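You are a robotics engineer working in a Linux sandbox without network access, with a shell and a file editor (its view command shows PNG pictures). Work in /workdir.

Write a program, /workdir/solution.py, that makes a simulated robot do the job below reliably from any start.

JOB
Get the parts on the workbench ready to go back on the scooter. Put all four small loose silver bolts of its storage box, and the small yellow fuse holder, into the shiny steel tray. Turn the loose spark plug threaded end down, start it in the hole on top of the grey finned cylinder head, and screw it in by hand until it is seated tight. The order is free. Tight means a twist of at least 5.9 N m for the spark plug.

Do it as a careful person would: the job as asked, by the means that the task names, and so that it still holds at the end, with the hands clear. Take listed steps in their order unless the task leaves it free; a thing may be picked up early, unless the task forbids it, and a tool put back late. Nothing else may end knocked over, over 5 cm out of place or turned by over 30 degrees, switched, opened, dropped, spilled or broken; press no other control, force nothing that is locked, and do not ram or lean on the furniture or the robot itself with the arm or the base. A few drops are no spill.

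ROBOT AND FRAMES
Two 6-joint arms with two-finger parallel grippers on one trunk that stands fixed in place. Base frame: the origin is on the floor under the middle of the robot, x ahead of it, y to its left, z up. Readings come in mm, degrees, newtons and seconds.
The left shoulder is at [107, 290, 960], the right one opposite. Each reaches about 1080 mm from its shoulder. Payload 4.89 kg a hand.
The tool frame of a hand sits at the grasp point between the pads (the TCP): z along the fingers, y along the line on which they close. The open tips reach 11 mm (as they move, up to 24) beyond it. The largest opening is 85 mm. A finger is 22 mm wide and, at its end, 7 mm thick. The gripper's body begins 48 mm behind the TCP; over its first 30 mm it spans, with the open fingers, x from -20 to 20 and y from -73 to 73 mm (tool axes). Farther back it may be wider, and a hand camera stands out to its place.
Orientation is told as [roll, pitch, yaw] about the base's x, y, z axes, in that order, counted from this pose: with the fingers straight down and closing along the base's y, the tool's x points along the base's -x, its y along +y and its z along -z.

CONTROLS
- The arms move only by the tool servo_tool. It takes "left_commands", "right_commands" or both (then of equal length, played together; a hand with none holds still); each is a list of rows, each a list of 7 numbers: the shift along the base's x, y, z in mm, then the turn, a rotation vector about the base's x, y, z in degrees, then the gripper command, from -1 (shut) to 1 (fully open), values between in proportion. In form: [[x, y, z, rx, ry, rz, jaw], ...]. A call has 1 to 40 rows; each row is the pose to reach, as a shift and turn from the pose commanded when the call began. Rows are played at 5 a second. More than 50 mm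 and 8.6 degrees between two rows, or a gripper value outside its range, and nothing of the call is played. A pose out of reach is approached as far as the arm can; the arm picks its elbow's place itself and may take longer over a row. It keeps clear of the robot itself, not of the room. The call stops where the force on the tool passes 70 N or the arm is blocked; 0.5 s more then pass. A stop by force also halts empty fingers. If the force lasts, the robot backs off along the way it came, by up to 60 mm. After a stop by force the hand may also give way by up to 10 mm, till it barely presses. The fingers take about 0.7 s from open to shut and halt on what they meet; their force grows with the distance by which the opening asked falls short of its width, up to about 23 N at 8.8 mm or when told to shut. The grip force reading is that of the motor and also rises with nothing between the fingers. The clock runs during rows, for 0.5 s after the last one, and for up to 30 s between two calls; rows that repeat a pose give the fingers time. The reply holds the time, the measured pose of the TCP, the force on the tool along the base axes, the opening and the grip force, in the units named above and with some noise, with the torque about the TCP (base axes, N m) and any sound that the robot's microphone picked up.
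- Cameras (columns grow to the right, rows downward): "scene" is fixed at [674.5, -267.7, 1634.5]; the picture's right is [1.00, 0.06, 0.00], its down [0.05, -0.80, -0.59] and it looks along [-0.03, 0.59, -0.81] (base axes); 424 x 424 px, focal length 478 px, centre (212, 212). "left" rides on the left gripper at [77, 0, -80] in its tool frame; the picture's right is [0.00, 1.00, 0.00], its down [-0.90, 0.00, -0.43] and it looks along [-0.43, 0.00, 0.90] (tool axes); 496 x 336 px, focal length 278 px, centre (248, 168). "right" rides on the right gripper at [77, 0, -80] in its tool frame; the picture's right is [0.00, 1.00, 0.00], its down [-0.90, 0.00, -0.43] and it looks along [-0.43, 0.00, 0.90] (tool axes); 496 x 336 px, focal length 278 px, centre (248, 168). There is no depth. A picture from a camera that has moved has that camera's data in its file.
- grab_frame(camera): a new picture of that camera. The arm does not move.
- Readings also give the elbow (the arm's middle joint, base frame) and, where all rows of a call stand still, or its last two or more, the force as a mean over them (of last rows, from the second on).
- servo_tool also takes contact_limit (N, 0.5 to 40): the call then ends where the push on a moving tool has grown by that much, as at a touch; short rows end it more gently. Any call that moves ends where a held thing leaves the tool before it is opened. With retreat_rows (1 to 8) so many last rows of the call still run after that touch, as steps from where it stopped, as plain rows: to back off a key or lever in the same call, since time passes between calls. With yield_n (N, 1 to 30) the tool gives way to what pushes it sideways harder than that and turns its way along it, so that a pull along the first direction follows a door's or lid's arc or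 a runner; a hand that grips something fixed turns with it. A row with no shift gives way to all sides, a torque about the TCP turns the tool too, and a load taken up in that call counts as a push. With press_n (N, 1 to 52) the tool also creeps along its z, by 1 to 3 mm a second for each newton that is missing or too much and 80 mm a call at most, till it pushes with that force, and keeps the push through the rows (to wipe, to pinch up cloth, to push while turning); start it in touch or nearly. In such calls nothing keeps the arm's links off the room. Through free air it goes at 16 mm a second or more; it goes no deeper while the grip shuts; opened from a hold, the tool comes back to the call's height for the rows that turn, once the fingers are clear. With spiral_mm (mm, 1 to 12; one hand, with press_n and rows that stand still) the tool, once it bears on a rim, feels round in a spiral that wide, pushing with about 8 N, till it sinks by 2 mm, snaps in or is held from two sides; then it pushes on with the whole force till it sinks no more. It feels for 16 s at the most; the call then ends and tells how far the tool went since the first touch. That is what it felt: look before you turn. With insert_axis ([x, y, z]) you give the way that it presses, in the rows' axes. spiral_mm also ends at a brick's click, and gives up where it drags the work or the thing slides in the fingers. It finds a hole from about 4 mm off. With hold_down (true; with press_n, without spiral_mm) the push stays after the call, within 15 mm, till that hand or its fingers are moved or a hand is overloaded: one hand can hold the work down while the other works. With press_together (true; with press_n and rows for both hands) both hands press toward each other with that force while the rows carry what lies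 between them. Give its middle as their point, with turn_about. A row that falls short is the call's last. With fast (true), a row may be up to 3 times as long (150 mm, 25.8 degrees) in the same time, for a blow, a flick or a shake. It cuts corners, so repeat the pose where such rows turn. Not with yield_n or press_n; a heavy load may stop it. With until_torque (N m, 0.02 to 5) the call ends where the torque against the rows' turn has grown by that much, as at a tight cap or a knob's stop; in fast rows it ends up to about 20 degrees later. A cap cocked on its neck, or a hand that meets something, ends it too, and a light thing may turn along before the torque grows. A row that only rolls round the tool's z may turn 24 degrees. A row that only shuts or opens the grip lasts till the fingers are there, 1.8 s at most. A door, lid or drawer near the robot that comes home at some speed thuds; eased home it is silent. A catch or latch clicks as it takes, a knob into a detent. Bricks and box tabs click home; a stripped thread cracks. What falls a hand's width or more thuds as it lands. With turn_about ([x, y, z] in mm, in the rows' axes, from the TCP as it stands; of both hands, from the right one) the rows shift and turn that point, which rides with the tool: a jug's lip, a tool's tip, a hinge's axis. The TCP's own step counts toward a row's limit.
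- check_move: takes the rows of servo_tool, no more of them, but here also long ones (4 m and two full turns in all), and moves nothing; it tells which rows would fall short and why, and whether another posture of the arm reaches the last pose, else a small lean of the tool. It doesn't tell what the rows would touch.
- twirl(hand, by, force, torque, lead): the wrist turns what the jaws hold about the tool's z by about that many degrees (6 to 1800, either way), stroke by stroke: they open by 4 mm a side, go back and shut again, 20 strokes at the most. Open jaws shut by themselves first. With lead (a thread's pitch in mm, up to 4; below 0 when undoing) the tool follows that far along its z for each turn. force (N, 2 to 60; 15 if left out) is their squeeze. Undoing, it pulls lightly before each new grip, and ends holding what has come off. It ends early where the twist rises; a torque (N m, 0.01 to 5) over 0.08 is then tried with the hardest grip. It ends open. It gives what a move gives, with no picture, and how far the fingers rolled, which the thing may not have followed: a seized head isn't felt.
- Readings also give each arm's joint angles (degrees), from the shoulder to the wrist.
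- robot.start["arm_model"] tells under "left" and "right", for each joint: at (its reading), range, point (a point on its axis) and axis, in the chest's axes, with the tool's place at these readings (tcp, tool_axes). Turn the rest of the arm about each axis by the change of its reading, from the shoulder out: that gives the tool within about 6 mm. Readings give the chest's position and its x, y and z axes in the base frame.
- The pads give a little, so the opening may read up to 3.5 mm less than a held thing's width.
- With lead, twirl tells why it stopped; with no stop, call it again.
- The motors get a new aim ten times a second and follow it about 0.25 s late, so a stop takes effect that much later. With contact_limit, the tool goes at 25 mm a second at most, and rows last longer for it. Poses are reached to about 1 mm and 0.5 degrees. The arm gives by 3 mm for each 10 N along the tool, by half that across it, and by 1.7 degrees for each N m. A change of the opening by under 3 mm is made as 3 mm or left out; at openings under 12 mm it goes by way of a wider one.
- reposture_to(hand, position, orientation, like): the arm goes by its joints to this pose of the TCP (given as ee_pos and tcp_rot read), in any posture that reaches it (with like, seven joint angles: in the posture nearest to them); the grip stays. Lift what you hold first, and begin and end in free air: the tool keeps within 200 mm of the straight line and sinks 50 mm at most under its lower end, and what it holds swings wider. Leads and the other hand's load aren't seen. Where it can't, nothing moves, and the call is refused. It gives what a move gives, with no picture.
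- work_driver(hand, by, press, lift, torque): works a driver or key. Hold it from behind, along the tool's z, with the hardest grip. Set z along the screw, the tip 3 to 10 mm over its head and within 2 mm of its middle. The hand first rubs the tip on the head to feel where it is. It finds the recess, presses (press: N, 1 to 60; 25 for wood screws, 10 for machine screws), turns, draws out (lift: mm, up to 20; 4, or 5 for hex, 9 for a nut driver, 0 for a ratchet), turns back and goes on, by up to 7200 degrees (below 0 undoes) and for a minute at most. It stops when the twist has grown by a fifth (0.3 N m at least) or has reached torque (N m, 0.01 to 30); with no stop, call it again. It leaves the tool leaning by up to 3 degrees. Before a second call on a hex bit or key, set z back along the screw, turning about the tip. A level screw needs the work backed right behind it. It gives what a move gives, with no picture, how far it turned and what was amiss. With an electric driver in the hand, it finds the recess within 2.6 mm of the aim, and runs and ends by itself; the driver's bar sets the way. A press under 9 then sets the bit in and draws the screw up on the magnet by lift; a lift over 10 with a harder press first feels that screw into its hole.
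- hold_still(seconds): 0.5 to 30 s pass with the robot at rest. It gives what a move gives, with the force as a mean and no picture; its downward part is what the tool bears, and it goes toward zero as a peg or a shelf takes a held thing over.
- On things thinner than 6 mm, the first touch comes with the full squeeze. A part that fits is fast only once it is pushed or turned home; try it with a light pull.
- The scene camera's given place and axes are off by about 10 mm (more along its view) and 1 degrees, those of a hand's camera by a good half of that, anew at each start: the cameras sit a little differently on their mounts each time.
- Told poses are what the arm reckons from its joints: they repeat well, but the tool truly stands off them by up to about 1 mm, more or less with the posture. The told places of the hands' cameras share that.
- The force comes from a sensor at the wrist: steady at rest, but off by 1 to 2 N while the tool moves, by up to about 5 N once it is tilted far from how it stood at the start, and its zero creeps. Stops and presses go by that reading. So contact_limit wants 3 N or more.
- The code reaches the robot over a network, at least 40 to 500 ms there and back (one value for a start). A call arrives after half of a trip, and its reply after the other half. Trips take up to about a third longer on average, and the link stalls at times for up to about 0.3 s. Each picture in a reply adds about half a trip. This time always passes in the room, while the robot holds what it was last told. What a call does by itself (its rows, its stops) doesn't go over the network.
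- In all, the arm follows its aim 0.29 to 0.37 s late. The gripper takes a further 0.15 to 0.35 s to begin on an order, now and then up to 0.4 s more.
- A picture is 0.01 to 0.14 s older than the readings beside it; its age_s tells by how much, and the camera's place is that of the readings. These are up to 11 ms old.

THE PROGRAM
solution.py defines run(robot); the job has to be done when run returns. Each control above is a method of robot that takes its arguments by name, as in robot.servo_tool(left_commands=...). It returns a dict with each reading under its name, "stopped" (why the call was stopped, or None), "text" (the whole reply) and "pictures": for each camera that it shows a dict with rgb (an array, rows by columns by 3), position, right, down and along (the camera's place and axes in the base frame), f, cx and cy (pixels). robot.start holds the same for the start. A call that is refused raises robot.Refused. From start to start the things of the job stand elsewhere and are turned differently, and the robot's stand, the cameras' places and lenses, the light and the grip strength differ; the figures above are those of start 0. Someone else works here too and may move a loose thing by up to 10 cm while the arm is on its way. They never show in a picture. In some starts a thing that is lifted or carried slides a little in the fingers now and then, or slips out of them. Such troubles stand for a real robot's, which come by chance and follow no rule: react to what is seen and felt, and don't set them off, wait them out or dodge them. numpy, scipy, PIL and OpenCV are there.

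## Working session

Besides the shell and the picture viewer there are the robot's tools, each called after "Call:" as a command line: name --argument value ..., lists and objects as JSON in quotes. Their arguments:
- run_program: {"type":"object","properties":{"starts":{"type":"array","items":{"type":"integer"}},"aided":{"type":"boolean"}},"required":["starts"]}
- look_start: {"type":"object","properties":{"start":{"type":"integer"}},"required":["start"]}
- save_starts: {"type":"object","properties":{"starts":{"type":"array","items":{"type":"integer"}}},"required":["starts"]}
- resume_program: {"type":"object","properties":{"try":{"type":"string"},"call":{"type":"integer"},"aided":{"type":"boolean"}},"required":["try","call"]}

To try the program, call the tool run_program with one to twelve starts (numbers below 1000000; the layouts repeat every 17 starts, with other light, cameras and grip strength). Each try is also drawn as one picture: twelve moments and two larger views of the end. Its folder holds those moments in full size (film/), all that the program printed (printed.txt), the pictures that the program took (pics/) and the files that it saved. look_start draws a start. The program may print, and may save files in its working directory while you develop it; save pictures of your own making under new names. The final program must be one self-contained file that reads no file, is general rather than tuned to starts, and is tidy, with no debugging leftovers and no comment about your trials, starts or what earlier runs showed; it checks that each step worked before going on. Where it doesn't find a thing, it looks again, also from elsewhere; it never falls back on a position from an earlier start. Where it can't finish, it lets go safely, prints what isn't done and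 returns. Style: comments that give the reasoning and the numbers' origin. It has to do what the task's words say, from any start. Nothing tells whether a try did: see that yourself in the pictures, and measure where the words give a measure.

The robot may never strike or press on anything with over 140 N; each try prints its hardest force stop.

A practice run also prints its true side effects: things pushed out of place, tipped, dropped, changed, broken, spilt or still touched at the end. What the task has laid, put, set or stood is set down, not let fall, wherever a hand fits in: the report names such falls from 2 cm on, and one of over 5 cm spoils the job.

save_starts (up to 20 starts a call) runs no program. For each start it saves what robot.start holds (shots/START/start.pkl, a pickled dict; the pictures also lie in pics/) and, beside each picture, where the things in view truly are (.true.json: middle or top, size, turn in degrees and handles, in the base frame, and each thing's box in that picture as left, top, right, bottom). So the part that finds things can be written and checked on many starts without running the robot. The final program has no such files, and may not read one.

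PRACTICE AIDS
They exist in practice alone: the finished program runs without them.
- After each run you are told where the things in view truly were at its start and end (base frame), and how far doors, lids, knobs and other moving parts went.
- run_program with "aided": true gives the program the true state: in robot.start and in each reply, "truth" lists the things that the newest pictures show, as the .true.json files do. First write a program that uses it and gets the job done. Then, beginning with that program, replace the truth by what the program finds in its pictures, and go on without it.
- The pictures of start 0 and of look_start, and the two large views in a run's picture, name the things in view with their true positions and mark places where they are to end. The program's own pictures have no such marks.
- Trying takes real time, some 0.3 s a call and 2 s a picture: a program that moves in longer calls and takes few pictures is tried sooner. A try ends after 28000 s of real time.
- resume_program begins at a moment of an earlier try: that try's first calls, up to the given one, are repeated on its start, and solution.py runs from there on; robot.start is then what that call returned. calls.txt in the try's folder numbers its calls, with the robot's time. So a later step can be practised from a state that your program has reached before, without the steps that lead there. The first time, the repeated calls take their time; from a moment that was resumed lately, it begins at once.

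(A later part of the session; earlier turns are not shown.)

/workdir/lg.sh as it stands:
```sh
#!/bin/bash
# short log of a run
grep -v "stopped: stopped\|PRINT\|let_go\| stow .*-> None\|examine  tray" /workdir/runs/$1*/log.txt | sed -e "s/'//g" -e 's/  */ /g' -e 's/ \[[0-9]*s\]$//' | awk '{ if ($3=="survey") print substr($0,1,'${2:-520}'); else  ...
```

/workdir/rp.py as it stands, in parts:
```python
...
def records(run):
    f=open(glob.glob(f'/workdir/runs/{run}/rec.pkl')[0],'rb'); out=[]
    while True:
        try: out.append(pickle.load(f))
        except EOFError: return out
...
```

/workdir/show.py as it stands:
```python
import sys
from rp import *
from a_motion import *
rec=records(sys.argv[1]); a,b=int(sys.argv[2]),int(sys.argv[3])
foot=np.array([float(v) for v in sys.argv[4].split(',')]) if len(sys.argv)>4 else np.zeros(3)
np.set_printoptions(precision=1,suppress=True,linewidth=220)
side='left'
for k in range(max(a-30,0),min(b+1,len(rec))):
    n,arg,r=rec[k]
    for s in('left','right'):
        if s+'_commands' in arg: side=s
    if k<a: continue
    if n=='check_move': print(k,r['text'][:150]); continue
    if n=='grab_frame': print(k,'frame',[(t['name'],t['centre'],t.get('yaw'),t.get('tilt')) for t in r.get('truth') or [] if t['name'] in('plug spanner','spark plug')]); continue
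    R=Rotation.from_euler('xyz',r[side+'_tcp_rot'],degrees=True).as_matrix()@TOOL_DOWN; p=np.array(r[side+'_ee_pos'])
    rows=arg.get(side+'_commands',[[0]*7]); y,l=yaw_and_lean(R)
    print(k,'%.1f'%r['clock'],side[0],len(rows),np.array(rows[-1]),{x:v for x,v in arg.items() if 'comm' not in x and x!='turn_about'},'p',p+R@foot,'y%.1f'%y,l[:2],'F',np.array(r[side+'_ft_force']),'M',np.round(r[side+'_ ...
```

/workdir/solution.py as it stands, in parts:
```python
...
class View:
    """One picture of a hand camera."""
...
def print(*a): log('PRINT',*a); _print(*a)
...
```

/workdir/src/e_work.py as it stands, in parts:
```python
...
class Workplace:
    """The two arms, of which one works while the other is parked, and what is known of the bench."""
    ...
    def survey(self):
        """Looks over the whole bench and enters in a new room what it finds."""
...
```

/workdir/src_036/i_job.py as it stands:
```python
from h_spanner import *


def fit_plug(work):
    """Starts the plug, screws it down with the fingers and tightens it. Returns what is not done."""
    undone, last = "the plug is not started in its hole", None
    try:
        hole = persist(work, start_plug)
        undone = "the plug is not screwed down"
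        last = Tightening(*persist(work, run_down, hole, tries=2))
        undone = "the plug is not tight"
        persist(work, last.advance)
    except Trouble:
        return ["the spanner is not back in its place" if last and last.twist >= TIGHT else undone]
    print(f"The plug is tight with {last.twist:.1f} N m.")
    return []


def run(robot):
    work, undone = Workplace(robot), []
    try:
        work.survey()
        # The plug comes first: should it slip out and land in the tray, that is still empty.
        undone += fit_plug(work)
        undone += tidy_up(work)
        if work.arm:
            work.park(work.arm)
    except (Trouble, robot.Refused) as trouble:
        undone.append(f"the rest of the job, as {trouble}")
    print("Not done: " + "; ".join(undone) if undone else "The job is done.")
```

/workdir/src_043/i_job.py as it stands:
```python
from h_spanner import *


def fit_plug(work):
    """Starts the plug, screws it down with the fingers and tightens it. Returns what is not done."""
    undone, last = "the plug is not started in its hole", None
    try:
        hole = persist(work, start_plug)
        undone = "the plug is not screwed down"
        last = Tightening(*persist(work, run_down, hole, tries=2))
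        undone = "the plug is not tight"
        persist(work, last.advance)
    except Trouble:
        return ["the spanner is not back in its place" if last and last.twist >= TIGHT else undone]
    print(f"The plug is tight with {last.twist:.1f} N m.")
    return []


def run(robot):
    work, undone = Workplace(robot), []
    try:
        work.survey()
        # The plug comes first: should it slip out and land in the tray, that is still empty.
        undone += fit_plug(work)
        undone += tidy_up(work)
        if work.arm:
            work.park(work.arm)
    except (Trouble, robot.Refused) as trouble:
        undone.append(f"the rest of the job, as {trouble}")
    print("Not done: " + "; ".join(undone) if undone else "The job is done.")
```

Call:
run_program --starts '[52,53,54,55,56,57,58,59,60,61,62,63]' --aided true

```text
start 52: the program ran to its end; ended at 924 s after 569 calls; force stops 0; side effects: none; picture: runs/046_start52/film.png
truly, at the start (base frame, mm): box bolt middle [450.0, -107.0, 807.0], turned -93.0 degrees; parts tray middle [550.0, -20.0, 812.0], turned -90.0 degrees; box bolt middle [420.0, -27.0, 807.0], turned -96.0 degrees; box bolt middle [331.0, 251.0, 811.0], turned 37.0 degrees; box bolt middle [356.0, 1.0, 811.0], turned -106.0 degrees; fuse holder middle [517.0, 269.0, 806.0], turned 89.0 degrees; cylinder head middle [750.0, 70.0, 849.0], turned -90.0 degrees; drive case cover middle [650.0, 319.0, 813.0], turned -90.0 degrees; 8 mm T-wrench middle [665.0, -202.0, 806.0], turned 0.0 degrees; scooter battery middle [770.0, -150.0, 850.0], turned -15.0 degrees; plug spanner middle [840.0, 357.0, 811.0], turned 0.0 degrees; spark plug middle [516.0, 130.0, 808.0], turned -90.0 degrees
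truly, at the end (base frame, mm): box bolt middle [567.0, -62.0, 811.0], turned 0.0 degrees; parts tray middle [550.0, -20.0, 812.0], turned -90.0 degrees; box bolt middle [531.0, -61.0, 811.0], turned 0.0 degrees; box bolt middle [566.0, -21.0, 815.0], turned 72.0 degrees; box bolt middle [566.0, 21.0, 815.0], turned -159.0 degrees; fuse holder middle [532.0, 2.0, 810.0], turned 90.0 degrees; cylinder head middle [750.0, 70.0, 849.0], turned -90.0 degrees
truly, parts that move: left bench drawer slides from 0 (shut) to 340 (open) mm: 0 at the start, 0 to 0 on the way, 0 at the end; right bench drawer slides from 0 (shut) to 340 (open) mm: 0 at the start, 0 to 0 on the way, 0 at the end
Trouble: it slipped out of the left hand at [833. 350. 870.]
The plug is tight with 7.8 N m.
The job is done.

start 53: the program ran to its end; ended at 956 s after 522 calls; force stops 0; side effects: none; picture: runs/046_start53/film.png
truly, at the start (base frame, mm): box bolt middle [450.0, -207.0, 807.0], turned -93.0 degrees; parts tray middle [550.0, -120.0, 812.0], turned -90.0 degrees; box bolt middle [420.0, -127.0, 807.0], turned -96.0 degrees; box bolt middle [532.0, 63.0, 811.0], turned -63.0 degrees; box bolt middle [523.0, 240.0, 811.0], turned -27.0 degrees; fuse holder middle [362.0, 91.0, 806.0], turned -15.0 degrees; cylinder head middle [750.0, -30.0, 849.0], turned -90.0 degrees; drive case cover middle [650.0, 219.0, 813.0], turned -90.0 degrees; 8 mm T-wrench middle [665.0, -302.0, 806.0], turned 0.0 degrees; scooter battery middle [770.0, -250.0, 850.0], turned -15.0 degrees; spark plug middle [516.0, 30.0, 808.0], turned -90.0 degrees
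truly, at the end (base frame, mm): box bolt middle [568.0, -160.0, 811.0], turned -91.0 degrees; parts tray middle [550.0, -120.0, 812.0], turned -90.0 degrees; box bolt middle [530.0, -165.0, 811.0], turned 88.0 degrees; box bolt middle [567.0, -81.0, 810.0], turned 143.0 degrees; box bolt middle [564.0, -120.0, 815.0], turned -5.0 degrees; fuse holder middle [532.0, -101.0, 810.0], turned -91.0 degrees; cylinder head middle [750.0, -30.0, 849.0], turned -90.0 degrees
truly, parts that move: left bench drawer slides from 0 (shut) to 340 (open) mm: 0 at the start, 0 to 0 on the way, 0 at the end
The plug is tight with 7.3 N m.
The job is done.

start 54: the program did not end by itself; ended at 99 s after 71 calls; force stops 0; side effects: none; picture: runs/046_start54/film.png
truly, at the start (base frame, mm): box bolt middle [500.0, -257.0, 807.0], turned -93.0 degrees; parts tray middle [600.0, -170.0, 812.0], turned -90.0 degrees; box bolt middle [470.0, -177.0, 807.0], turned -96.0 degrees; box bolt middle [702.0, -153.0, 811.0], turned -160.0 degrees; box bolt middle [532.0, 227.0, 811.0], turned -22.0 degrees; fuse holder middle [454.0, -57.0, 806.0], turned -23.0 degrees; cylinder head middle [800.0, -80.0, 849.0], turned -90.0 degrees; drive case cover middle [700.0, 169.0, 813.0], turned -90.0 degrees; 8 mm T-wrench middle [715.0, -352.0, 806.0], turned 0.0 degrees; scooter battery middle [820.0, -300.0, 850.0], turned -15.0 degrees; spark plug middle [566.0, -20.0, 808.0], turned -90.0 degrees; plug spanner middle [890.0, 207.0, 811.0], turned 0.0 degrees
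truly, at the end (base frame, mm): box bolt middle [500.0, -257.0, 807.0], turned -93.0 degrees; parts tray middle [600.0, -170.0, 812.0], turned -90.0 degrees; box bolt middle [470.0, -177.0, 807.0], turned -96.0 degrees; box bolt middle [702.0, -153.0, 811.0], turned -160.0 degrees; box bolt middle [532.0, 227.0, 811.0], turned -22.0 degrees; fuse holder middle [454.0, -57.0, 806.0], turned -23.0 degrees; cylinder head middle [800.0, -80.0, 849.0], turned -90.0 degrees; spark plug middle [566.0, -20.0, 808.0], turned -90.0 degrees; scooter battery middle [820.0, -300.0, 850.0], turned -15.0 degrees; 8 mm T-wrench middle [715.0, -352.0, 806.0], turned 0.0 degrees; drive case cover middle [700.0, 169.0, 813.0], turned -90.0 degrees
truly, parts that move: left bench drawer slides from 0 (shut) to 340 (open) mm: 0 at the start, 0 to 0 on the way, 0 at the end

start 55: the program ran to its end; ended at 890 s after 508 calls; force stops 0; side effects: none; picture: runs/046_start55/film.png
truly, at the start (base frame, mm): box bolt middle [450.0, -207.0, 807.0], turned -93.0 degrees; parts tray middle [577.0, -92.0, 812.0], turned -177.0 degrees; box bolt middle [420.0, -127.0, 807.0], turned -96.0 degrees; box bolt middle [512.0, 128.0, 811.0], turned 52.0 degrees; box bolt middle [555.0, 221.0, 811.0], turned 156.0 degrees; fuse holder middle [365.0, -166.0, 806.0], turned -82.0 degrees; cylinder head middle [750.0, -30.0, 849.0], turned -90.0 degrees; drive case cover middle [650.0, 219.0, 813.0], turned -90.0 degrees; spark plug middle [516.0, 30.0, 808.0], turned -90.0 degrees; plug spanner middle [840.0, 257.0, 811.0], turned 0.0 degrees; scooter battery middle [770.0, -250.0, 850.0], turned -15.0 degrees; 8 mm T-wrench middle [665.0, -302.0, 806.0], turned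 0.0 degrees
truly, at the end (base frame, mm): box bolt middle [536.0, -111.0, 811.0], turned -176.0 degrees; parts tray middle [577.0, -92.0, 812.0], turned -177.0 degrees; box bolt middle [533.0, -75.0, 811.0], turned 1.0 degrees; box bolt middle [620.0, -110.0, 815.0], turned 95.0 degrees; box bolt middle [578.0, -106.0, 815.0], turned 75.0 degrees; fuse holder middle [593.0, -73.0, 810.0], turned -176.0 degrees; cylinder head middle [750.0, -30.0, 849.0], turned -90.0 degrees
truly, parts that move: left bench drawer slides from 0 (shut) to 340 (open) mm: 0 at the start, 0 to 0 on the way, 0 at the end
The plug is tight with 7.5 N m.
With the fuse: the fingers closed to 0 mm at [ 362. -145.  826.]
The job is done.

start 56: the program did not end by itself; ended at 116 s after 71 calls; force stops 0; side effects: none; picture: runs/046_start56/film.png
truly, at the start (base frame, mm): box bolt middle [400.0, -57.0, 807.0], turned -93.0 degrees; parts tray middle [411.0, -168.0, 812.0], turned 25.0 degrees; box bolt middle [370.0, 23.0, 807.0], turned -96.0 degrees; box bolt middle [308.0, 92.0, 811.0], turned 159.0 degrees; box bolt middle [409.0, 20.0, 811.0], turned -148.0 degrees; fuse holder middle [370.0, 161.0, 806.0], turned -171.0 degrees; cylinder head middle [700.0, 120.0, 849.0], turned -90.0 degrees; drive case cover middle [600.0, 369.0, 813.0], turned -90.0 degrees; scooter battery middle [720.0, -100.0, 850.0], turned -15.0 degrees; 8 mm T-wrench middle [615.0, -152.0, 806.0], turned 0.0 degrees; spark plug middle [466.0, 180.0, 808.0], turned -90.0 degrees; plug spanner middle [790.0, 407.0, 811.0], turned 0.0 degrees; air box lid middle [930.0, -170.0, 871.0], turned -90.0 degrees
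truly, at the end (base frame, mm): box bolt middle [400.0, -57.0, 807.0], turned -93.0 degrees; parts tray middle [411.0, -168.0, 812.0], turned 25.0 degrees; box bolt middle [370.0, 23.0, 807.0], turned -96.0 degrees; box bolt middle [308.0, 92.0, 811.0], turned 159.0 degrees; box bolt middle [409.0, 20.0, 811.0], turned -148.0 degrees; fuse holder middle [370.0, 161.0, 806.0], turned -171.0 degrees; cylinder head middle [700.0, 120.0, 849.0], turned -90.0 degrees; scooter battery middle [720.0, -100.0, 850.0], turned -15.0 degrees; 8 mm T-wrench middle [615.0, -152.0, 806.0], turned 0.0 degrees; air box lid middle [930.0, -170.0, 871.0], turned -90.0 degrees; drive case cover middle [600.0, 369.0, 813.0], turned -90.0 degrees; air filter box middle [930.0, -150.0, 825.0], turned -90.0 degrees
truly, parts that move: left bench drawer slides from 0 (shut) to 340 (open) mm: 0 at the start, 0 to 0 on the way, 0 at the end

start 57: the program ran to its end; ended at 1052 s after 646 calls; force stops 0; side effects: none; picture: runs/046_start57/film.png
truly, at the start (base frame, mm): box bolt middle [350.0, -7.0, 807.0], turned -93.0 degrees; parts tray middle [472.0, 115.0, 812.0], turned -9.0 degrees; box bolt middle [320.0, 73.0, 807.0], turned -96.0 degrees; box bolt middle [301.0, 116.0, 811.0], turned 21.0 degrees; box bolt middle [230.0, 236.0, 811.0], turned 61.0 degrees; fuse holder middle [254.0, 153.0, 806.0], turned -66.0 degrees; cylinder head middle [650.0, 170.0, 849.0], turned -90.0 degrees; drive case cover middle [550.0, 419.0, 813.0], turned -90.0 degrees; plug spanner middle [740.0, 457.0, 811.0], turned 0.0 degrees; scooter battery middle [670.0, -50.0, 850.0], turned -15.0 degrees; spark plug middle [416.0, 230.0, 808.0], turned -90.0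 degrees; 8 mm T-wrench middle [565.0, -102.0, 806.0], turned 0.0 degrees; motor oil bottle middle [910.0, 510.0, 911.0], turned -80.0 degrees; funnel middle [890.0, 350.0, 862.0], turned -90.0 degrees
truly, at the end (base frame, mm): box bolt middle [431.0, 140.0, 811.0], turned -8.0 degrees; parts tray middle [472.0, 115.0, 812.0], turned -9.0 degrees; box bolt middle [509.0, 93.0, 811.0], turned -10.0 degrees; box bolt middle [512.0, 129.0, 815.0], turned 65.0 degrees; box bolt middle [475.0, 134.0, 810.0], turned -58.0 degrees; fuse holder middle [450.0, 101.0, 810.0], turned -9.0 degrees; cylinder head middle [650.0, 170.0, 849.0], turned -90.0 degrees; drive case cover middle [550.0, 419.0, 813.0], turned -90.0 degrees
truly, parts that move: left bench drawer slides from 0 (shut) to 340 (open) mm: 0 at the start, 0 to 0 on the way, 0 at the end
Trouble: the plug is not to be seen near [224. 222. 810.]
The plug is tight with 7.5 N m.
With the bolt: the fingers closed to 0 mm at [236. 231. 829.]
The job is done.

start 58: the program ran to its end; ended at 848 s after 478 calls; force stops 0; side effects: none; picture: runs/046_start58/film.png
truly, at the start (base frame, mm): box bolt middle [400.0, -157.0, 807.0], turned -93.0 degrees; parts tray middle [500.0, -70.0, 812.0], turned -90.0 degrees; box bolt middle [370.0, -77.0, 807.0], turned -96.0 degrees; box bolt middle [454.0, -184.0, 811.0], turned -119.0 degrees; box bolt middle [478.0, 31.0, 811.0], turned 112.0 degrees; cylinder head middle [700.0, 20.0, 849.0], turned -90.0 degrees; 8 mm T-wrench middle [615.0, -252.0, 806.0], turned 0.0 degrees; drive case cover middle [600.0, 269.0, 813.0], turned -90.0 degrees; scooter battery middle [720.0, -200.0, 850.0], turned -15.0 degrees; spark plug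 middle [466.0, 80.0, 808.0], turned -90.0 degrees; plug spanner middle [790.0, 307.0, 811.0], turned 0.0 degrees; air box lid middle [930.0, -270.0, 871.0], turned -90.0 degrees
truly, at the end (base frame, mm): box bolt middle [517.0, -70.0, 811.0], turned -90.0 degrees; parts tray middle [500.0, -70.0, 812.0], turned -90.0 degrees; box bolt middle [516.0, -27.0, 811.0], turned 1.0 degrees; box bolt middle [518.0, -116.0, 815.0], turned -74.0 degrees; box bolt middle [481.0, -114.0, 815.0], turned 110.0 degrees; fuse holder middle [482.0, -48.0, 810.0], turned 90.0 degrees; cylinder head middle [700.0, 20.0, 849.0], turned -90.0 degrees
truly, parts that move: left bench drawer slides from 0 (shut) to 340 (open) mm: 0 at the start, 0 to 0 on the way, 0 at the end
The plug is tight with 7.5 N m.
The job is done.

start 59: the program ran to its end; ended at 962 s after 507 calls; force stops 0; side effects: none; picture: runs/046_start59/film.png
truly, at the start (base frame, mm): box bolt middle [400.0, -257.0, 807.0], turned -93.0 degrees; parts tray middle [500.0, -170.0, 812.0], turned -90.0 degrees; box bolt middle [370.0, -177.0, 807.0], turned -96.0 degrees; box bolt middle [505.0, 53.0, 811.0], turned 142.0 degrees; box bolt middle [318.0, 133.0, 811.0], turned 99.0 degrees; fuse holder middle [286.0, -21.0, 806.0], turned -90.0 degrees; cylinder head middle [700.0, -80.0, 849.0], turned -90.0 degrees; spark plug middle [466.0, -20.0, 808.0], turned -90.0 degrees; drive case cover middle [600.0, 169.0, 813.0], turned -90.0 degrees; scooter battery middle [720.0, -300.0, 850.0], turned -15.0 degrees; 8 mm T-wrench middle [615.0, -352.0, 806.0], turned 0.0 degrees
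truly, at the end (base frame, mm): box bolt middle [516.0, -212.0, 811.0], turned 0.0 degrees; parts tray middle [500.0, -170.0, 812.0], turned -90.0 degrees; box bolt middle [480.0, -209.0, 810.0], turned -49.0 degrees; box bolt middle [518.0, -171.0, 810.0], turned 90.0 degrees; box bolt middle [517.0, -131.0, 815.0], turned 122.0 degrees; fuse holder middle [482.0, -149.0, 810.0], turned -89.0 degrees; cylinder head middle [700.0, -80.0, 849.0], turned -90.0 degrees; 8 mm T-wrench middle [615.0, -352.0, 806.0], turned 0.0 degrees
truly, parts that move: left bench drawer slides from 0 (shut) to 340 (open) mm: 0 at the start, 0 to 0 on the way, 0 at the end
The plug is tight with 7.7 N m.
With the bolt: the fingers closed to 0 mm at [506.  54. 826.]
The job is done.

start 60: the program ran to its end; ended at 966 s after 503 calls; force stops 0; side effects: none; picture: runs/046_start60/film.png
truly, at the start (base frame, mm): box bolt middle [350.0, -7.0, 807.0], turned -93.0 degrees; parts tray middle [450.0, 80.0, 812.0], turned -90.0 degrees; box bolt middle [320.0, 73.0, 807.0], turned -96.0 degrees; box bolt middle [313.0, 286.0, 811.0], turned -168.0 degrees; box bolt middle [307.0, 248.0, 811.0], turned 31.0 degrees; fuse holder middle [339.0, 390.0, 806.0], turned -80.0 degrees; cylinder head middle [650.0, 170.0, 849.0], turned -90.0 degrees; drive case cover middle [550.0, 419.0, 813.0], turned -90.0 degrees; scooter battery middle [670.0, -50.0, 850.0], turned -15.0 degrees; 8 mm T-wrench middle [565.0, -102.0, 806.0], turned 0.0 degrees; spark plug middle [416.0, 230.0, 808.0], turned -90.0 degrees
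truly, at the end (base frame, mm): box bolt middle [468.0, 40.0, 811.0], turned 0.0 degrees; parts tray middle [450.0, 80.0, 812.0], turned -90.0 degrees; box bolt middle [432.0, 39.0, 811.0], turned 89.0 degrees; box bolt middle [464.0, 81.0, 815.0], turned -120.0 degrees; box bolt middle [469.0, 125.0, 815.0], turned 8.0 degrees; fuse holder middle [433.0, 99.0, 810.0], turned -90.0 degrees; cylinder head middle [650.0, 170.0, 849.0], turned -90.0 degrees; drive case cover middle [550.0, 419.0, 813.0], turned -90.0 degrees
truly, parts that move: left bench drawer slides from 0 (shut) to 340 (open) mm: 0 at the start, 0 to 0 on the way, 0 at the end
The plug is tight with 7.7 N m.
The job is done.

start 61: the program ran to its end; ended at 1043 s after 626 calls; force stops 0; side effects: none; picture: runs/046_start61/film.png
truly, at the start (base frame, mm): box bolt middle [500.0, -257.0, 807.0], turned -93.0 degrees; parts tray middle [600.0, -115.0, 812.0], turned 167.0 degrees; box bolt middle [470.0, -177.0, 807.0], turned -96.0 degrees; box bolt middle [486.0, 14.0, 811.0], turned 101.0 degrees; box bolt middle [485.0, 210.0, 811.0], turned 83.0 degrees; fuse holder middle [559.0, 51.0, 806.0], turned -59.0 degrees; cylinder head middle [800.0, -80.0, 849.0], turned -90.0 degrees; drive case cover middle [700.0, 169.0, 813.0], turned -90.0 degrees; 8 mm T-wrench middle [715.0, -352.0, 806.0], turned 0.0 degrees; scooter battery middle [820.0, -300.0, 850.0], turned -15.0 degrees; spark plug middle [566.0, -20.0, 808.0], turned -90.0 degrees; plug spanner middle [890.0, 207.0, 811.0], turned 0.0 degrees
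truly, at the end (base frame, mm): box bolt middle [564.0, -87.0, 811.0], turned 167.0 degrees; parts tray middle [600.0, -115.0, 812.0], turned 167.0 degrees; box bolt middle [642.0, -105.0, 811.0], turned -14.0 degrees; box bolt middle [636.0, -139.0, 815.0], turned -49.0 degrees; box bolt middle [603.0, -93.0, 815.0], turned 4.0 degrees; fuse holder middle [574.0, -127.0, 810.0], turned 167.0 degrees; cylinder head middle [800.0, -80.0, 849.0], turned -90.0 degrees
truly, parts that move: left bench drawer slides from 0 (shut) to 340 (open) mm: 0 at the start, 0 to 0 on the way, 0 at the end
The plug is tight with 7.3 N m.
With the fuse: the fingers closed to 0 mm at [548.  69. 826.]
With the fuse: it slipped out of the right hand at [548.  29. 867.]
The job is done.

start 62: the program ran to its end; ended at 975 s after 510 calls; force stops 0; side effects: none; picture: runs/046_start62/film.png
truly, at the start (base frame, mm): box bolt middle [350.0, -307.0, 807.0], turned -93.0 degrees; parts tray middle [450.0, -220.0, 812.0], turned -90.0 degrees; box bolt middle [320.0, -227.0, 807.0], turned -96.0 degrees; box bolt middle [303.0, 35.0, 811.0], turned -102.0 degrees; box bolt middle [373.0, -144.0, 811.0], turned -133.0 degrees; fuse holder middle [365.0, 16.0, 806.0], turned -2.0 degrees; cylinder head middle [650.0, -130.0, 849.0], turned -90.0 degrees; 8 mm T-wrench middle [565.0, -402.0, 806.0], turned 0.0 degrees; scooter battery middle [670.0, -350.0, 850.0], turned -15.0 degrees; drive case cover middle [550.0, 119.0, 813.0], turned -90.0 degrees; spark plug middle [416.0, -70.0, 808.0], turned -90.0 degrees; plug spanner middle [740.0, 157.0, 811.0], turned 0.0 degrees; air box lid middle [880.0, -420.0, 871.0], turned -90.0 degrees
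truly, at the end (base frame, mm): box bolt middle [469.0, -178.0, 811.0], turned -90.0 degrees; parts tray middle [450.0, -220.0, 812.0], turned -90.0 degrees; box bolt middle [468.0, -260.0, 810.0], turned -114.0 degrees; box bolt middle [465.0, -220.0, 815.0], turned -158.0 degrees; box bolt middle [429.0, -262.0, 815.0], turned -129.0 degrees; fuse holder middle [432.0, -200.0, 810.0], turned -90.0 degrees; cylinder head middle [650.0, -130.0, 849.0], turned -90.0 degrees; 8 mm T-wrench middle [565.0, -402.0, 806.0], turned 0.0 degrees
truly, parts that move: left bench drawer slides from 0 (shut) to 340 (open) mm: 0 at the start, 0 to 0 on the way, 0 at the end
The plug is tight with 7.5 N m.
With the fuse: the fingers closed to 0 mm at [345.  17. 825.]
The job is done.

start 63: the program ran to its end; ended at 1349 s after 742 calls; force stops 0; side effects: plug spanner was pushed out of place; picture: runs/046_start63/film.png
truly, at the start (base frame, mm): box bolt middle [747.0, -111.0, 807.0], turned -48.0 degrees; parts tray middle [757.0, 21.0, 812.0], turned -45.0 degrees; box bolt middle [669.0, -75.0, 807.0], turned -51.0 degrees; box bolt middle [639.0, -132.0, 811.0], turned 145.0 degrees; box bolt middle [514.0, -2.0, 811.0], turned -23.0 degrees; fuse holder middle [466.0, 64.0, 806.0], turned 9.0 degrees; cylinder head middle [834.0, 226.0, 849.0], turned -45.0 degrees; drive case cover middle [588.0, 332.0, 813.0], turned -45.0 degrees; plug spanner middle [695.0, 493.0, 811.0], turned 45.0 degrees; spark plug middle [626.0, 103.0, 808.0], turned -45.0 degrees; motor oil bottle middle [778.0, 651.0, 911.0], turned -35.0 degrees; funnel middle [877.0, 523.0, 862.0], turned -45.0 degrees
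truly, at the end (base frame, mm): box bolt middle [799.0, 6.0, 811.0], turned 137.0 degrees; parts tray middle [757.0, 21.0, 812.0], turned -45.0 degrees; box bolt middle [773.0, -21.0, 811.0], turned 136.0 degrees; box bolt middle [737.0, 61.0, 815.0], turned -129.0 degrees; box bolt middle [765.0, 32.0, 815.0], turned 66.0 degrees; fuse holder middle [729.0, 23.0, 810.0], turned -45.0 degrees; cylinder head middle [834.0, 226.0, 849.0], turned -45.0 degrees; drive case cover middle [588.0, 332.0, 813.0], turned -45.0 degrees
truly, parts that move: left bench drawer slides from 0 (shut) to 340 (open) mm: 0 at the start, 0 to 0 on the way, 0 at the end; right bench drawer slides from 0 (shut) to 340 (open) mm: 0 at the start, 0 to 0 on the way, 0 at the end
Trouble: it slipped out of the left hand at [697. 488. 908.]
Trouble: it slipped out of the left hand at [ 814.  218. 1011.]
Trouble: no spanner is to be seen
Trouble: no spanner is to be seen
Trouble: no spanner is to be seen
Not done: the plug is not tight
```

```bash
cd /workdir; for s in 54 56; do ls -la runs/046_start$s | head -20; cat runs/046_start$s/printed.txt; cat runs/046_start$s/log.txt; tail -3 runs/046_start$s/calls.txt | cut -c1-200; done; free -m; nproc; df -h /workdir /tmp; cat /sys/fs/cgroup/memory.max /sys/fs/cgroup/memory.peak /sys/fs/cgroup/memory.events 2>/dev/null; dmesg 2>/dev/null | tail -5
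```

```text
total 13804
drwxr-xr-x   4 agent agent     4096 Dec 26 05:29 .
drwxr-xr-x 118 agent agent     4096 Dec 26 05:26 ..
-rw-r--r--   1 agent agent     1477 Jan  1  1970 calls.txt
drwxr-xr-x   2 agent agent     4096 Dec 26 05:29 film
-rw-r--r--   1 agent agent  1274159 Jan  1  1970 film.png
-rw-r--r--   1 agent agent        0 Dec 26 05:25 log.txt
drwxr-xr-x   2 agent agent     4096 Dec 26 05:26 pics
-rw-r--r--   1 agent agent        0 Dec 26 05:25 printed.txt
-rw-r--r--   1 agent agent 12748450 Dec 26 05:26 rec.pkl
-rw-r--r--   1 agent agent    85049 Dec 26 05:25 solution.py
69 97.2 s servo_tool
70 98.4 s hold_still
71 98.6 s grab_frame
total 13900
drwxr-xr-x   4 agent agent     4096 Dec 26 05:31 .
drwxr-xr-x 118 agent agent     4096 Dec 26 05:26 ..
-rw-r--r--   1 agent agent     1488 Jan  1  1970 calls.txt
drwxr-xr-x   2 agent agent     4096 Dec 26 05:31 film
-rw-r--r--   1 agent agent  1348524 Jan  1  1970 film.png
-rw-r--r--   1 agent agent        0 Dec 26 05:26 log.txt
drwxr-xr-x   2 agent agent     4096 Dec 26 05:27 pics
-rw-r--r--   1 agent agent        0 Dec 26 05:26 printed.txt
-rw-r--r--   1 agent agent 12772150 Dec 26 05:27 rec.pkl
-rw-r--r--   1 agent agent    85049 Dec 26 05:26 solution.py
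69 114.2 s servo_tool
70 115.6 s hold_still
71 116.0 s grab_frame
               total        used        free      shared  buff/cache   available
Mem:            3984         355        3220          13         636        3629
Swap:              0           0           0
2
Filesystem      Size  Used Avail Use% Mounted on
/dev/vda        252G  5.2G   77G   7% /
/dev/vda        252G  5.2G   77G   7% /
```

```bash
cd /workdir && ./lg.sh 046_start63 260 | sed -n 9,34p; ./lg.sh 046_start52 260 | sed -n 9,26p
```

```text
 489.6 #251 find_corners -> 110.0
 501.8 #257 plug_top [834.1 226.3 897.5] -> 944.5
 501.8 #257 run_down [833.5 226.5 897.5] -> ([834.1 226.3 897.5],110.0)
 514.8 #266 examine spanner F(1.20 [695. 492.5 810.5] 134) -> F(1.16 [693. 493.5 810.5] 135)
 530.0 #276 pick Opt(0.0 left 24 [707.2 470.8 831.1] yaw -42 lean [-9.9 30. ]) (9,15) -> None
 533.9 #279 stand_up Hold([91.5 0. 40.4] [83. 0. 60.7]) ([ 816.1 213.6 1067.9],) !! Lost it slipped out of the left hand at [697. 488. 908.]
 533.9 #279 fit_socket Hold([91.5 0. 40.4] [83. 0. 60.7]) [834.1 226.3 897.5] 110.0 !! Lost it slipped out of the left hand at [697. 488. 908.]
 628.7 #349 survey 799.4763522255506 [(head, F(1.14 [833. 227. 897.5] 45)), (seated plug, F(1.00 [834.1 226.3 897.5] 0)), (tray, F(0.91 [754. 20. 824.5] 136)), (spanner, F(1.09 [723. 519. 810.5] 162)), (fuse, F(1.02 [450. 62. 809.5] 10)), (bolt, F(0.92 [669.7 
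 669.8 #357 examine spanner F(1.09 [723. 519. 810.5] 162) -> F(1.09 [721. 520. 810.5] 162)
 685.8 #367 pick Opt(2.0 left 24 [740.2 507.4 831. ] yaw -17 lean [-14.5 20.2]) (9,15) -> None
 701.6 #374 stand_up Hold([96.3 -0.1 26.9] [88.2 -0. 47. ]) ([ 816.5 213.9 1065.1],) -> None
 713.3 #380 fit_socket Hold([96.3 -0.1 26.9] [88.2 -0. 47. ]) [834.1 226.3 897.5] 110.0 !! Lost it slipped out of the left hand at [ 814. 218. 1011.]
 816.3 #452 survey 799.4763522255506 [(head, F(1.14 [833. 227. 897.5] 45)), (seated plug, F(1.00 [834.1 226.3 897.5] 0)), (tray, F(0.97 [755. 21.5 824.5] 135)), (fuse, F(1.00 [451. 62. 809.5] 10)), (bolt, F(0.88 [ 639.1 -131.9 808.5] None)), (bolt, F(0.89 [669
 947.1 #522 survey 799.4763522255506 [(head, F(1.14 [833. 227. 897.5] 45)), (seated plug, F(1.00 [834.1 226.3 897.5] 0)), (tray, F(0.98 [755.5 20.5 824.5] 135)), (fuse, F(1.03 [449.5 61.5 809.5] 10)), (bolt, F(0.91 [ 747.6 -112.6 808.5] 130)), (bolt, F(0.91 [6
1075.1 #591 survey 799.4763522255506 [(head, F(1.14 [833. 227. 897.5] 45)), (seated plug, F(1.00 [834.1 226.3 897.5] 0)), (tray, F(0.87 [754. 20.5 824.5] 134)), (fuse, F(0.99 [449.5 62. 809.5] 10)), (bolt, F(0.89 [ 639.5 -131.1 808.5] None)), (bolt, F(0.84 [51
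1122.5 #600 examine fuse F(0.99 [449.5 62. 809.5] 10) -> F(1.01 [450. 61.5 809.5] 10)
1133.8 #607 pick Opt(0.3 left 38 [444.1 60.5 825.6] yaw 10 lean [0. 0.]) (4,25) -> None
1147.2 #617 set_down [713.5 38.9 829.7] 6 -> True
1166.5 #630 examine bolt F(0.91 [670. -75.6 808.5] 138) -> F(1.00 [669.1 -75.8 808.5] 134)
1176.6 #637 pick Opt(0.0 left 36 [669.1 -75.8 825.6] yaw -46 lean [0. 0.]) (4,25) -> None
1192.0 #648 set_down [771.9 -20. 829.6] 6 -> True
1217.1 #663 examine bolt F(0.91 [ 747.7 -111.8 808.5] 133) -> F(1.00 [ 747.5 -111.7 808.5] 134)
1227.3 #670 pick Opt(0.4 right 36 [ 747.5 -111.7 825.6] yaw -46 lean [0. 0.]) (4,25) -> None
1241.8 #680 set_down [797.9 6.4 829.7] 6 -> True
1266.6 #693 examine bolt F(0.89 [ 639.5 -131.1 808.5] None) -> F(1.00 [ 641.3 -133.6 808.5] None)
1275.3 #699 pick Opt(0.0 left 36 [ 641.3 -133.6 825.6] yaw -44 lean [0. 0.]) (4,25) -> None
 474.3 #256 find_corners -> 100.7
 485.6 #262 plug_top [749.8 69.6 898. ] -> 944.1
 485.6 #262 run_down [749.3 69.4 898. ] -> ([749.8 69.6 898. ],100.7)
 497.8 #271 examine spanner F(1.20 [840. 355.5 811. ] 90) -> F(1.14 [839. 357.5 811. ] 90)
 512.9 #283 pick Opt(0.0 left 24 [833. 331.4 831.6] yaw -87 lean [14.1 28.3]) (9,15) -> None
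 515.6 #286 stand_up Hold([91.5 0.8 40.4] [83.4 0. 60.5]) ([ 730. 60.8 1068.7],) !! Lost it slipped out of the left hand at [833. 350. 870.]
 515.6 #286 fit_socket Hold([91.5 0.8 40.4] [83.4 0. 60.5]) [749.8 69.6 898. ] 100.7 !! Lost it slipped out of the left hand at [833. 350. 870.]
 598.8 #354 survey 799.982779273567 [(head, F(1.10 [749.5 69.5 898. ] 0)), (seated plug, F(1.00 [749.8 69.6 898. ] 0)), (tray, F(1.04 [551. -20.5 825. ] 91)), (spanner, F(1.20 [841. 366.5 811. ] 93)), (fuse, F(1.07 [516.5 252. 810. ] 89)), (bolt, F(0.88 [ 450.
 640.0 #362 examine spanner F(1.20 [841. 366.5 811. ] 93) -> F(1.15 [840. 367.5 811. ] 94)
 652.6 #371 pick Opt(0.0 left 24 [835.5 341.1 831.6] yaw -84 lean [12.5 29. ]) (9,15) -> None
 663.5 #378 stand_up Hold([91.7 0. 39.9] [83.2 0. 60.6]) ([ 729.7 59.8 1068.5],) -> None
 678.0 #387 fit_socket Hold([91.7 0. 39.9] [83.2 0. 60.6]) [749.8 69.6 898. ] 100.7 -> 10.5
 707.0 #406 lever [749.8 69.6 898. ] 10.5 -> (7.8,-5.2)
 723.5 #413 pull_spanner Hold([91.7 0. 39.9] [85.2 0. 56. ]) [749.8 69.6 898. ] -5.2 -> None
 740.7 #424 set_down [822.3 338.8 825.5] -> True
 740.7 #424 lay_spanner Hold([91.7 0. 39.9] [85.2 0. 56. ]) F(1.20 [840. 355.5 811. ] 90) -> None
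 753.9 #434 examine fuse F(1.07 [516.5 252. 810. ] 89) -> F(1.05 [516.5 254. 810. ] 89)
 763.0 #441 pick Opt(0.4 left 38 [516.4 248. 826.1] yaw -91 lean [0. 0.]) (4,25) -> None
```

```bash
cd /workdir && ls -la --time-style=full-iso runs/046_start*/solution.py runs/046_start*/rec.pkl | awk '{print $7,$9}' | sort | head -30; cat > t_m.py <<'E'
import sys,resource,time,tracemalloc
from rp import *
import e_work
from i_job import *
rss=lambda:resource.getrusage(resource.RUSAGE_SELF).ru_maxrss/1024
def wrap_(mod,name):
    f=getattr(mod,name)
    def g(*a,**k):
        t=time.process_time(); tracemalloc.reset_peak(); r=f(*a,**k); print(name,'%.1fs'%(time.process_time()-t),'rss %.0f'%rss(),'now/peak %.0f %.0f'%tuple(v/2**20 for v in tracemalloc.get_traced_memory()),flush=True); return r
    setattr(mod,name,g)
for n in 'calibrate','rough_level','Room','find','find_bolts': wrap_(e_work,n)
rec=records(sys.argv[1]); start=rec[0][2]
class Fake:
    class Refused(Exception): pass
work=Workplace(type('R',(),{'start':start})())
V=[];w={}
for n,a,rep in rec[:72]:
    for s in('left','right'):
        if s+'_grip_width' in rep: w[s]=rep[s+'_grip_width']
    if n=='grab_frame': V.append(View(rep['pictures'][a['camera']],work.cameras[work.arms[a['camera']=='right']],w[a['camera']]))
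del rec
print(rss()); tracemalloc.start()
work.sweep=lambda:V; work.park=lambda a:None
work.survey(); print(rss())
for k,f in work.room.things: print(k,f)
E
python t_m.py 046_start54
```

```text
05:25:17.070322066 runs/046_start61/solution.py
05:25:18.067486037 runs/046_start54/solution.py
05:25:18.556291133 runs/046_start62/solution.py
05:25:18.761577418 runs/046_start52/solution.py
05:25:56.012450861 runs/046_start63/solution.py
05:25:57.908253217 runs/046_start55/solution.py
05:25:59.837356380 runs/046_start53/solution.py
05:26:01.303024874 runs/046_start56/solution.py
05:26:37.574102563 runs/046_start54/rec.pkl
05:26:44.848722445 runs/046_start60/solution.py
05:26:47.094102135 runs/046_start57/solution.py
05:26:49.301461606 runs/046_start58/solution.py
05:26:50.268693733 runs/046_start59/solution.py
05:27:34.098100025 runs/046_start56/rec.pkl
05:45:02.994052920 runs/046_start58/rec.pkl
05:46:04.957097323 runs/046_start55/rec.pkl
05:46:35.453591213 runs/046_start52/rec.pkl
05:46:54.078959427 runs/046_start62/rec.pkl
05:47:00.428086215 runs/046_start60/rec.pkl
05:47:20.448922895 runs/046_start59/rec.pkl
05:47:51.214045365 runs/046_start53/rec.pkl
05:48:12.692527049 runs/046_start61/rec.pkl
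05:49:56.396131354 runs/046_start57/rec.pkl
05:53:59.879516770 runs/046_start63/rec.pkl
161.953125
rough_level 11.2s rss 215 now/peak 42 60
calibrate 59.2s rss 428 now/peak 42 248
Room 7.0s rss 432 now/peak 48 272
find 2.5s rss 631 now/peak 51 455
find 0.8s rss 631 now/peak 52 102
find 6.7s rss 631 now/peak 52 177
find 8.2s rss 631 now/peak 54 189
find 10.0s rss 631 now/peak 54 434
find 13.4s rss 631 now/peak 55 450
find_bolts 5.7s rss 631 now/peak 55 123
630.55078125
head Found(score=1.0322162776958905, point=array([799.  , -81.  , 897.16]), yaw=-0.4)
tray Found(score=1.0297519569140863, point=array([ 599.  , -170.5 ,  824.16]), yaw=89.6)
spanner Found(score=1.1972247429555127, point=array([891.  , 206.5 , 810.16]), yaw=89.6)
fuse Found(score=1.0367749076360024, point=array([439.5 , -51.  , 809.16]), yaw=338.0)
plug Found(score=1.071566404897823, point=array([567.  , -21.  , 808.16]), yaw=1.0)
bolt Found(score=np.float64(0.9259127351047248), point=array([ 700.94, -153.53,  808.16]), yaw=None)
bolt Found(score=np.float64(0.8998302506209341), point=array([ 468.86, -178.76,  808.16]), yaw=85.43809498730651)
bolt Found(score=np.float64(0.7766124286377916), point=array([531.01, 225.61, 808.16]), yaw=None)
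bolt Found(score=np.float64(0.8552717993534864), point=array([ 499.09, -259.19,  808.16]), yaw=89.46137435336222)
```

```bash
cd /workdir && python show.py 046_start63 364 382 88.2,0,47 | cut -c1-260; python - <<'E'
from rp import *
rec=records('046_start63')
for k in range(376,381): print(k,rec[k][2].get('stopped'),[l for l in rec[k][2]['text'].split('\n') if 'heard' in l or 'sound' in l])
for k in range(381,452):
    for t in rec[k][2].get('truth') or []:
        if t['name']=='plug spanner': print(k,t); break
    else: continue
    break
E
python show.py 046_start63 274 280 83,0,60.7 | cut -c1-260;  python show.py 046_start52 281 287 83,0,60.7 | cut -c1-260
```

```text
364 682.2 l 3 [-0.6  1.2 -2.  -0.3  0.2 -0.4 -0.6] {'contact_limit': 4} p [647.7 544.3 815.3] y-16.6 [-14.2  20.2] F [1.7 0.4 1.1] M [-0.08, 0.21, 0.1] w 14.4 
365 683.7 l 1 [ 0.  0.  0.  0.  0.  0. -1.] {} p [647.6 544.  816.1] y-16.6 [-14.6  20. ] F [1.2 0.  1. ] M [-0.05, 0.17, 0.11] w 11.6 
366 684.8 l 1 [ 0.   0.   3.   0.2 -0.1  0.  -1. ] {} p [647.4 544.2 816.4] y-16.6 [-14.2  20.1] F [ 1.9 -0.1 -2.8] M [0.0, 0.25, 0.07] w 11.6 
367 685.8 l 1 [-15.6   9.    0.    0.2   0.3   0.1  -1. ] {} p [632.  553.4 817.9] y-16.6 [-14.8  20.4] F [ 1.1  0.5 -2.6] M [-0.09, 0.15, 0.06] w 11.6 
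368 every row is in reach
369 every row is in reach
370 695.1 l 36 [  0.    0.   91.6   1.3 -96.1  28.5  -1. ] {} p [741.7 529.  824.9] y34.9 [61.  42.6] F [ 1.5 -0.1 -4.2] M [0.1, -0.03, 0.17] w 11.6 
371 697.0 l 4 [  0.   0. 150.   0.  -0.  -0.  -1.] {} p [741.4 529.7 975.8] y34.9 [61.  42.6] F [ 1.1 -0.4 -4.2] M [0.12, -0.04, 0.16] w 11.6 
372 698.0 l 1 [ 0.3 -0.7 -0.9  0.   0.  -0.  -1. ] {} p [742.2 528.5 975. ] y34.8 [61.2 42.5] F [ 1.2 -0.4 -3.8] M [0.09, 0.02, 0.18] w 11.6 
373 700.5 l 8 [  92.2 -302.3   -0.1    0.     0.2   -0.1   -1. ] {} p [833.8 225.9 974.7] y34.8 [61.1 42.5] F [ 1.1 -0.3 -4.5] M [0.11, -0.03, 0.15] w 11.6 
374 701.6 l 1 [ 0.4  0.3 -7.2  0.1  0.1 -0.1 -1. ] {} p [834.2 226.5 967.5] y34.7 [61.1 42.3] F [ 1.  -0.4 -4.1] M [0.11, -0.02, 0.18] w 11.6 
375 702.9 l 2 [-0.2 -0.4 -0.   0.1 -0.1  0.  -1. ] {} p [834.2 226.5 967.5] y34.7 [61.1 42.3] F [ 1.2 -0.4 -4.2] M [0.11, -0.03, 0.2] w 11.6 
376 708.1 l 26 [ -0.1  -0.4 -76.    0.1  -0.    0.   -1. ] {'contact_limit': 4} p [834.6 226.3 910.2] y34.6 [61.3 42.5] F [ 1.5 -0.5 -3.3] M [0.11, -0.08, 0.19] w 11.6 STOP
377 709.4 l 1 [0 0 0 0 0 0 0] {'seconds': 0.5} p [834.4 226.3 910.2] y34.6 [61.2 42.4] F [ 0.9 -0.5 -2.5] M [0.09, 0.03, 0.21] w 11.6 
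378 710.4 l 1 [ 0.  0.  3.  0.  0.  0. -1.] {} p [834.3 226.4 912.3] y34.6 [61.2 42.4] F [ 1.9 -0.4 -3.9] M [0.1, 0.04, 0.24] w 11.6 
379 711.9 l 3 [ 2.8 -4.1  0.   0.   0.   0.  -1. ] {} p [837.5 222.7 913.2] y34.6 [61.2 42.4] F [ 1.3 -0.3 -4.3] M [0.11, -0.02, 0.17] w 10.4 
380 713.3 l 3 [-5.7  8.2 -0.   0.   0.   0.  -1. ] {} p [831.5 230.7 913.9] y34.6 [61.3 42.5] F [ 1.8 -0.3 -1.7] M [0.2, -0.12, 0.23] w 0.0 STOP
381 718.1 l 14 [-463.6  261.9  138.7  -22.6   72.1  -29.5   -1. ] {} p [ 262.6  480.6 1103.1] y-0.1 [-0.1 -0.1] F [ 0.7 -0.4 -0.6] M [0.07, 0.1, -0.01] w 0.0 
382 720.0 l 1 [-0.9 -0.5  0.2  0.1 -0.1  0.1 -1. ] {} p [ 260.6  479.5 1103.3] y-0.1 [-0.1 -0.1] F [ 1.   0.  -0.5] M [0.01, 0.14, -0.01] w 0.0 
376 stopped in row 22 (left hand): the force on the tool changed by as much as was asked; the commanded pose now lies on the row's line, as far along as the tool got []
377 None []
378 None []
379 None []
380 stopped in row 3 (left hand): the held thing left the tool; the commanded pose is now the measured one []
384 {'name': 'plug spanner', 'centre': [834.0, 226.0, 975.0], 'size': [180.0, 22.0, 155.0], 'yaw': 110.0, 'tilt': 0, 'foot_top_z': [898.0, 1053.0]}
274 527.9 l 1 [ 0.  0.  0.  0.  0.  0. -1.] {} p [638.  547.8 816. ] y-42.2 [-10.   30.2] F [0.9 0.9 1. ] M [-0.05, 0.05, 0.05] w 11.6 
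275 529.0 l 1 [ 0.   0.   3.  -0.2 -0.1 -0.  -1. ] {} p [638.  547.9 816.9] y-42.2 [-10.   29.6] F [ 0.5  0.3 -2.8] M [-0.05, 0.09, 0.03] w 11.6 
276 530.0 l 1 [-9.  15.6  0.   0.4 -0.  -0.1 -1. ] {} p [629.6 563.7 818.7] y-42.1 [-10.1  30.1] F [ 1.2  0.2 -2.9] M [-0.02, 0.15, 0.08] w 11.6 
277 every row is in reach
278 every row is in reach
279 533.9 l 19 [  0.    0.   92.1 -21.1 -96.2  48.9  -1. ] {} p [647.1 531.9 829.3] y0.6 [25.7 34.9] F [ 0.  -0.2 -0.6] M [0.08, -0.03, 0.0] w 0.0 STOP
280 535.1 l 1 [ 0.  0. 30.  0.  0.  0. -1.] {} p [646.8 531.7 859.7] y0.5 [25.8 34.9] F [ 0.8 -0.4 -0.9] M [0.13, 0.04, 0.08] w 0.0 
281 511.0 l 1 [ 0.  0.  0.  0.  0.  0. -1.] {} p [837.9 434.5 816. ] y-86.5 [14.2 28.5] F [0.1 2.1 0.9] M [-0.19, -0.1, -0.08] w 11.5 
282 511.9 l 1 [ 0.   0.   3.  -0.1  0.3 -0.5 -1. ] {} p [838.6 434.4 817.3] y-87.1 [13.8 28.2] F [ 0.   1.2 -2.9] M [-0.14, -0.02, -0.03] w 11.5 
283 512.9 l 1 [ 0.  18.   0.   0.1 -0.3  0.  -1. ] {} p [839.1 451.9 818.8] y-87.1 [14.3 28.2] F [-0.3  0.8 -2.9] M [-0.1, -0.06, -0.04] w 11.5 
284 every row is in reach
285 every row is in reach
286 515.6 l 31 [  0.    0.   92.9 -93.2 -17.   16.1  -1. ] {} p [837.8 437.  814.6] y-84.1 [13.4  4.1] F [-0.6  0.3  0. ] M [-0.05, -0.09, -0.01] w 0.0 STOP
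287 518.9 l 13 [-482.7  129.7  280.3  -13.2    7.9   83.7   -1. ] {} p [ 267.4  479.9 1087.8] y-0.2 [ 0.4 -0. ] F [ 0.2  0.6 -0.6] M [-0.06, 0.03, 0.01] w 0.0 
```

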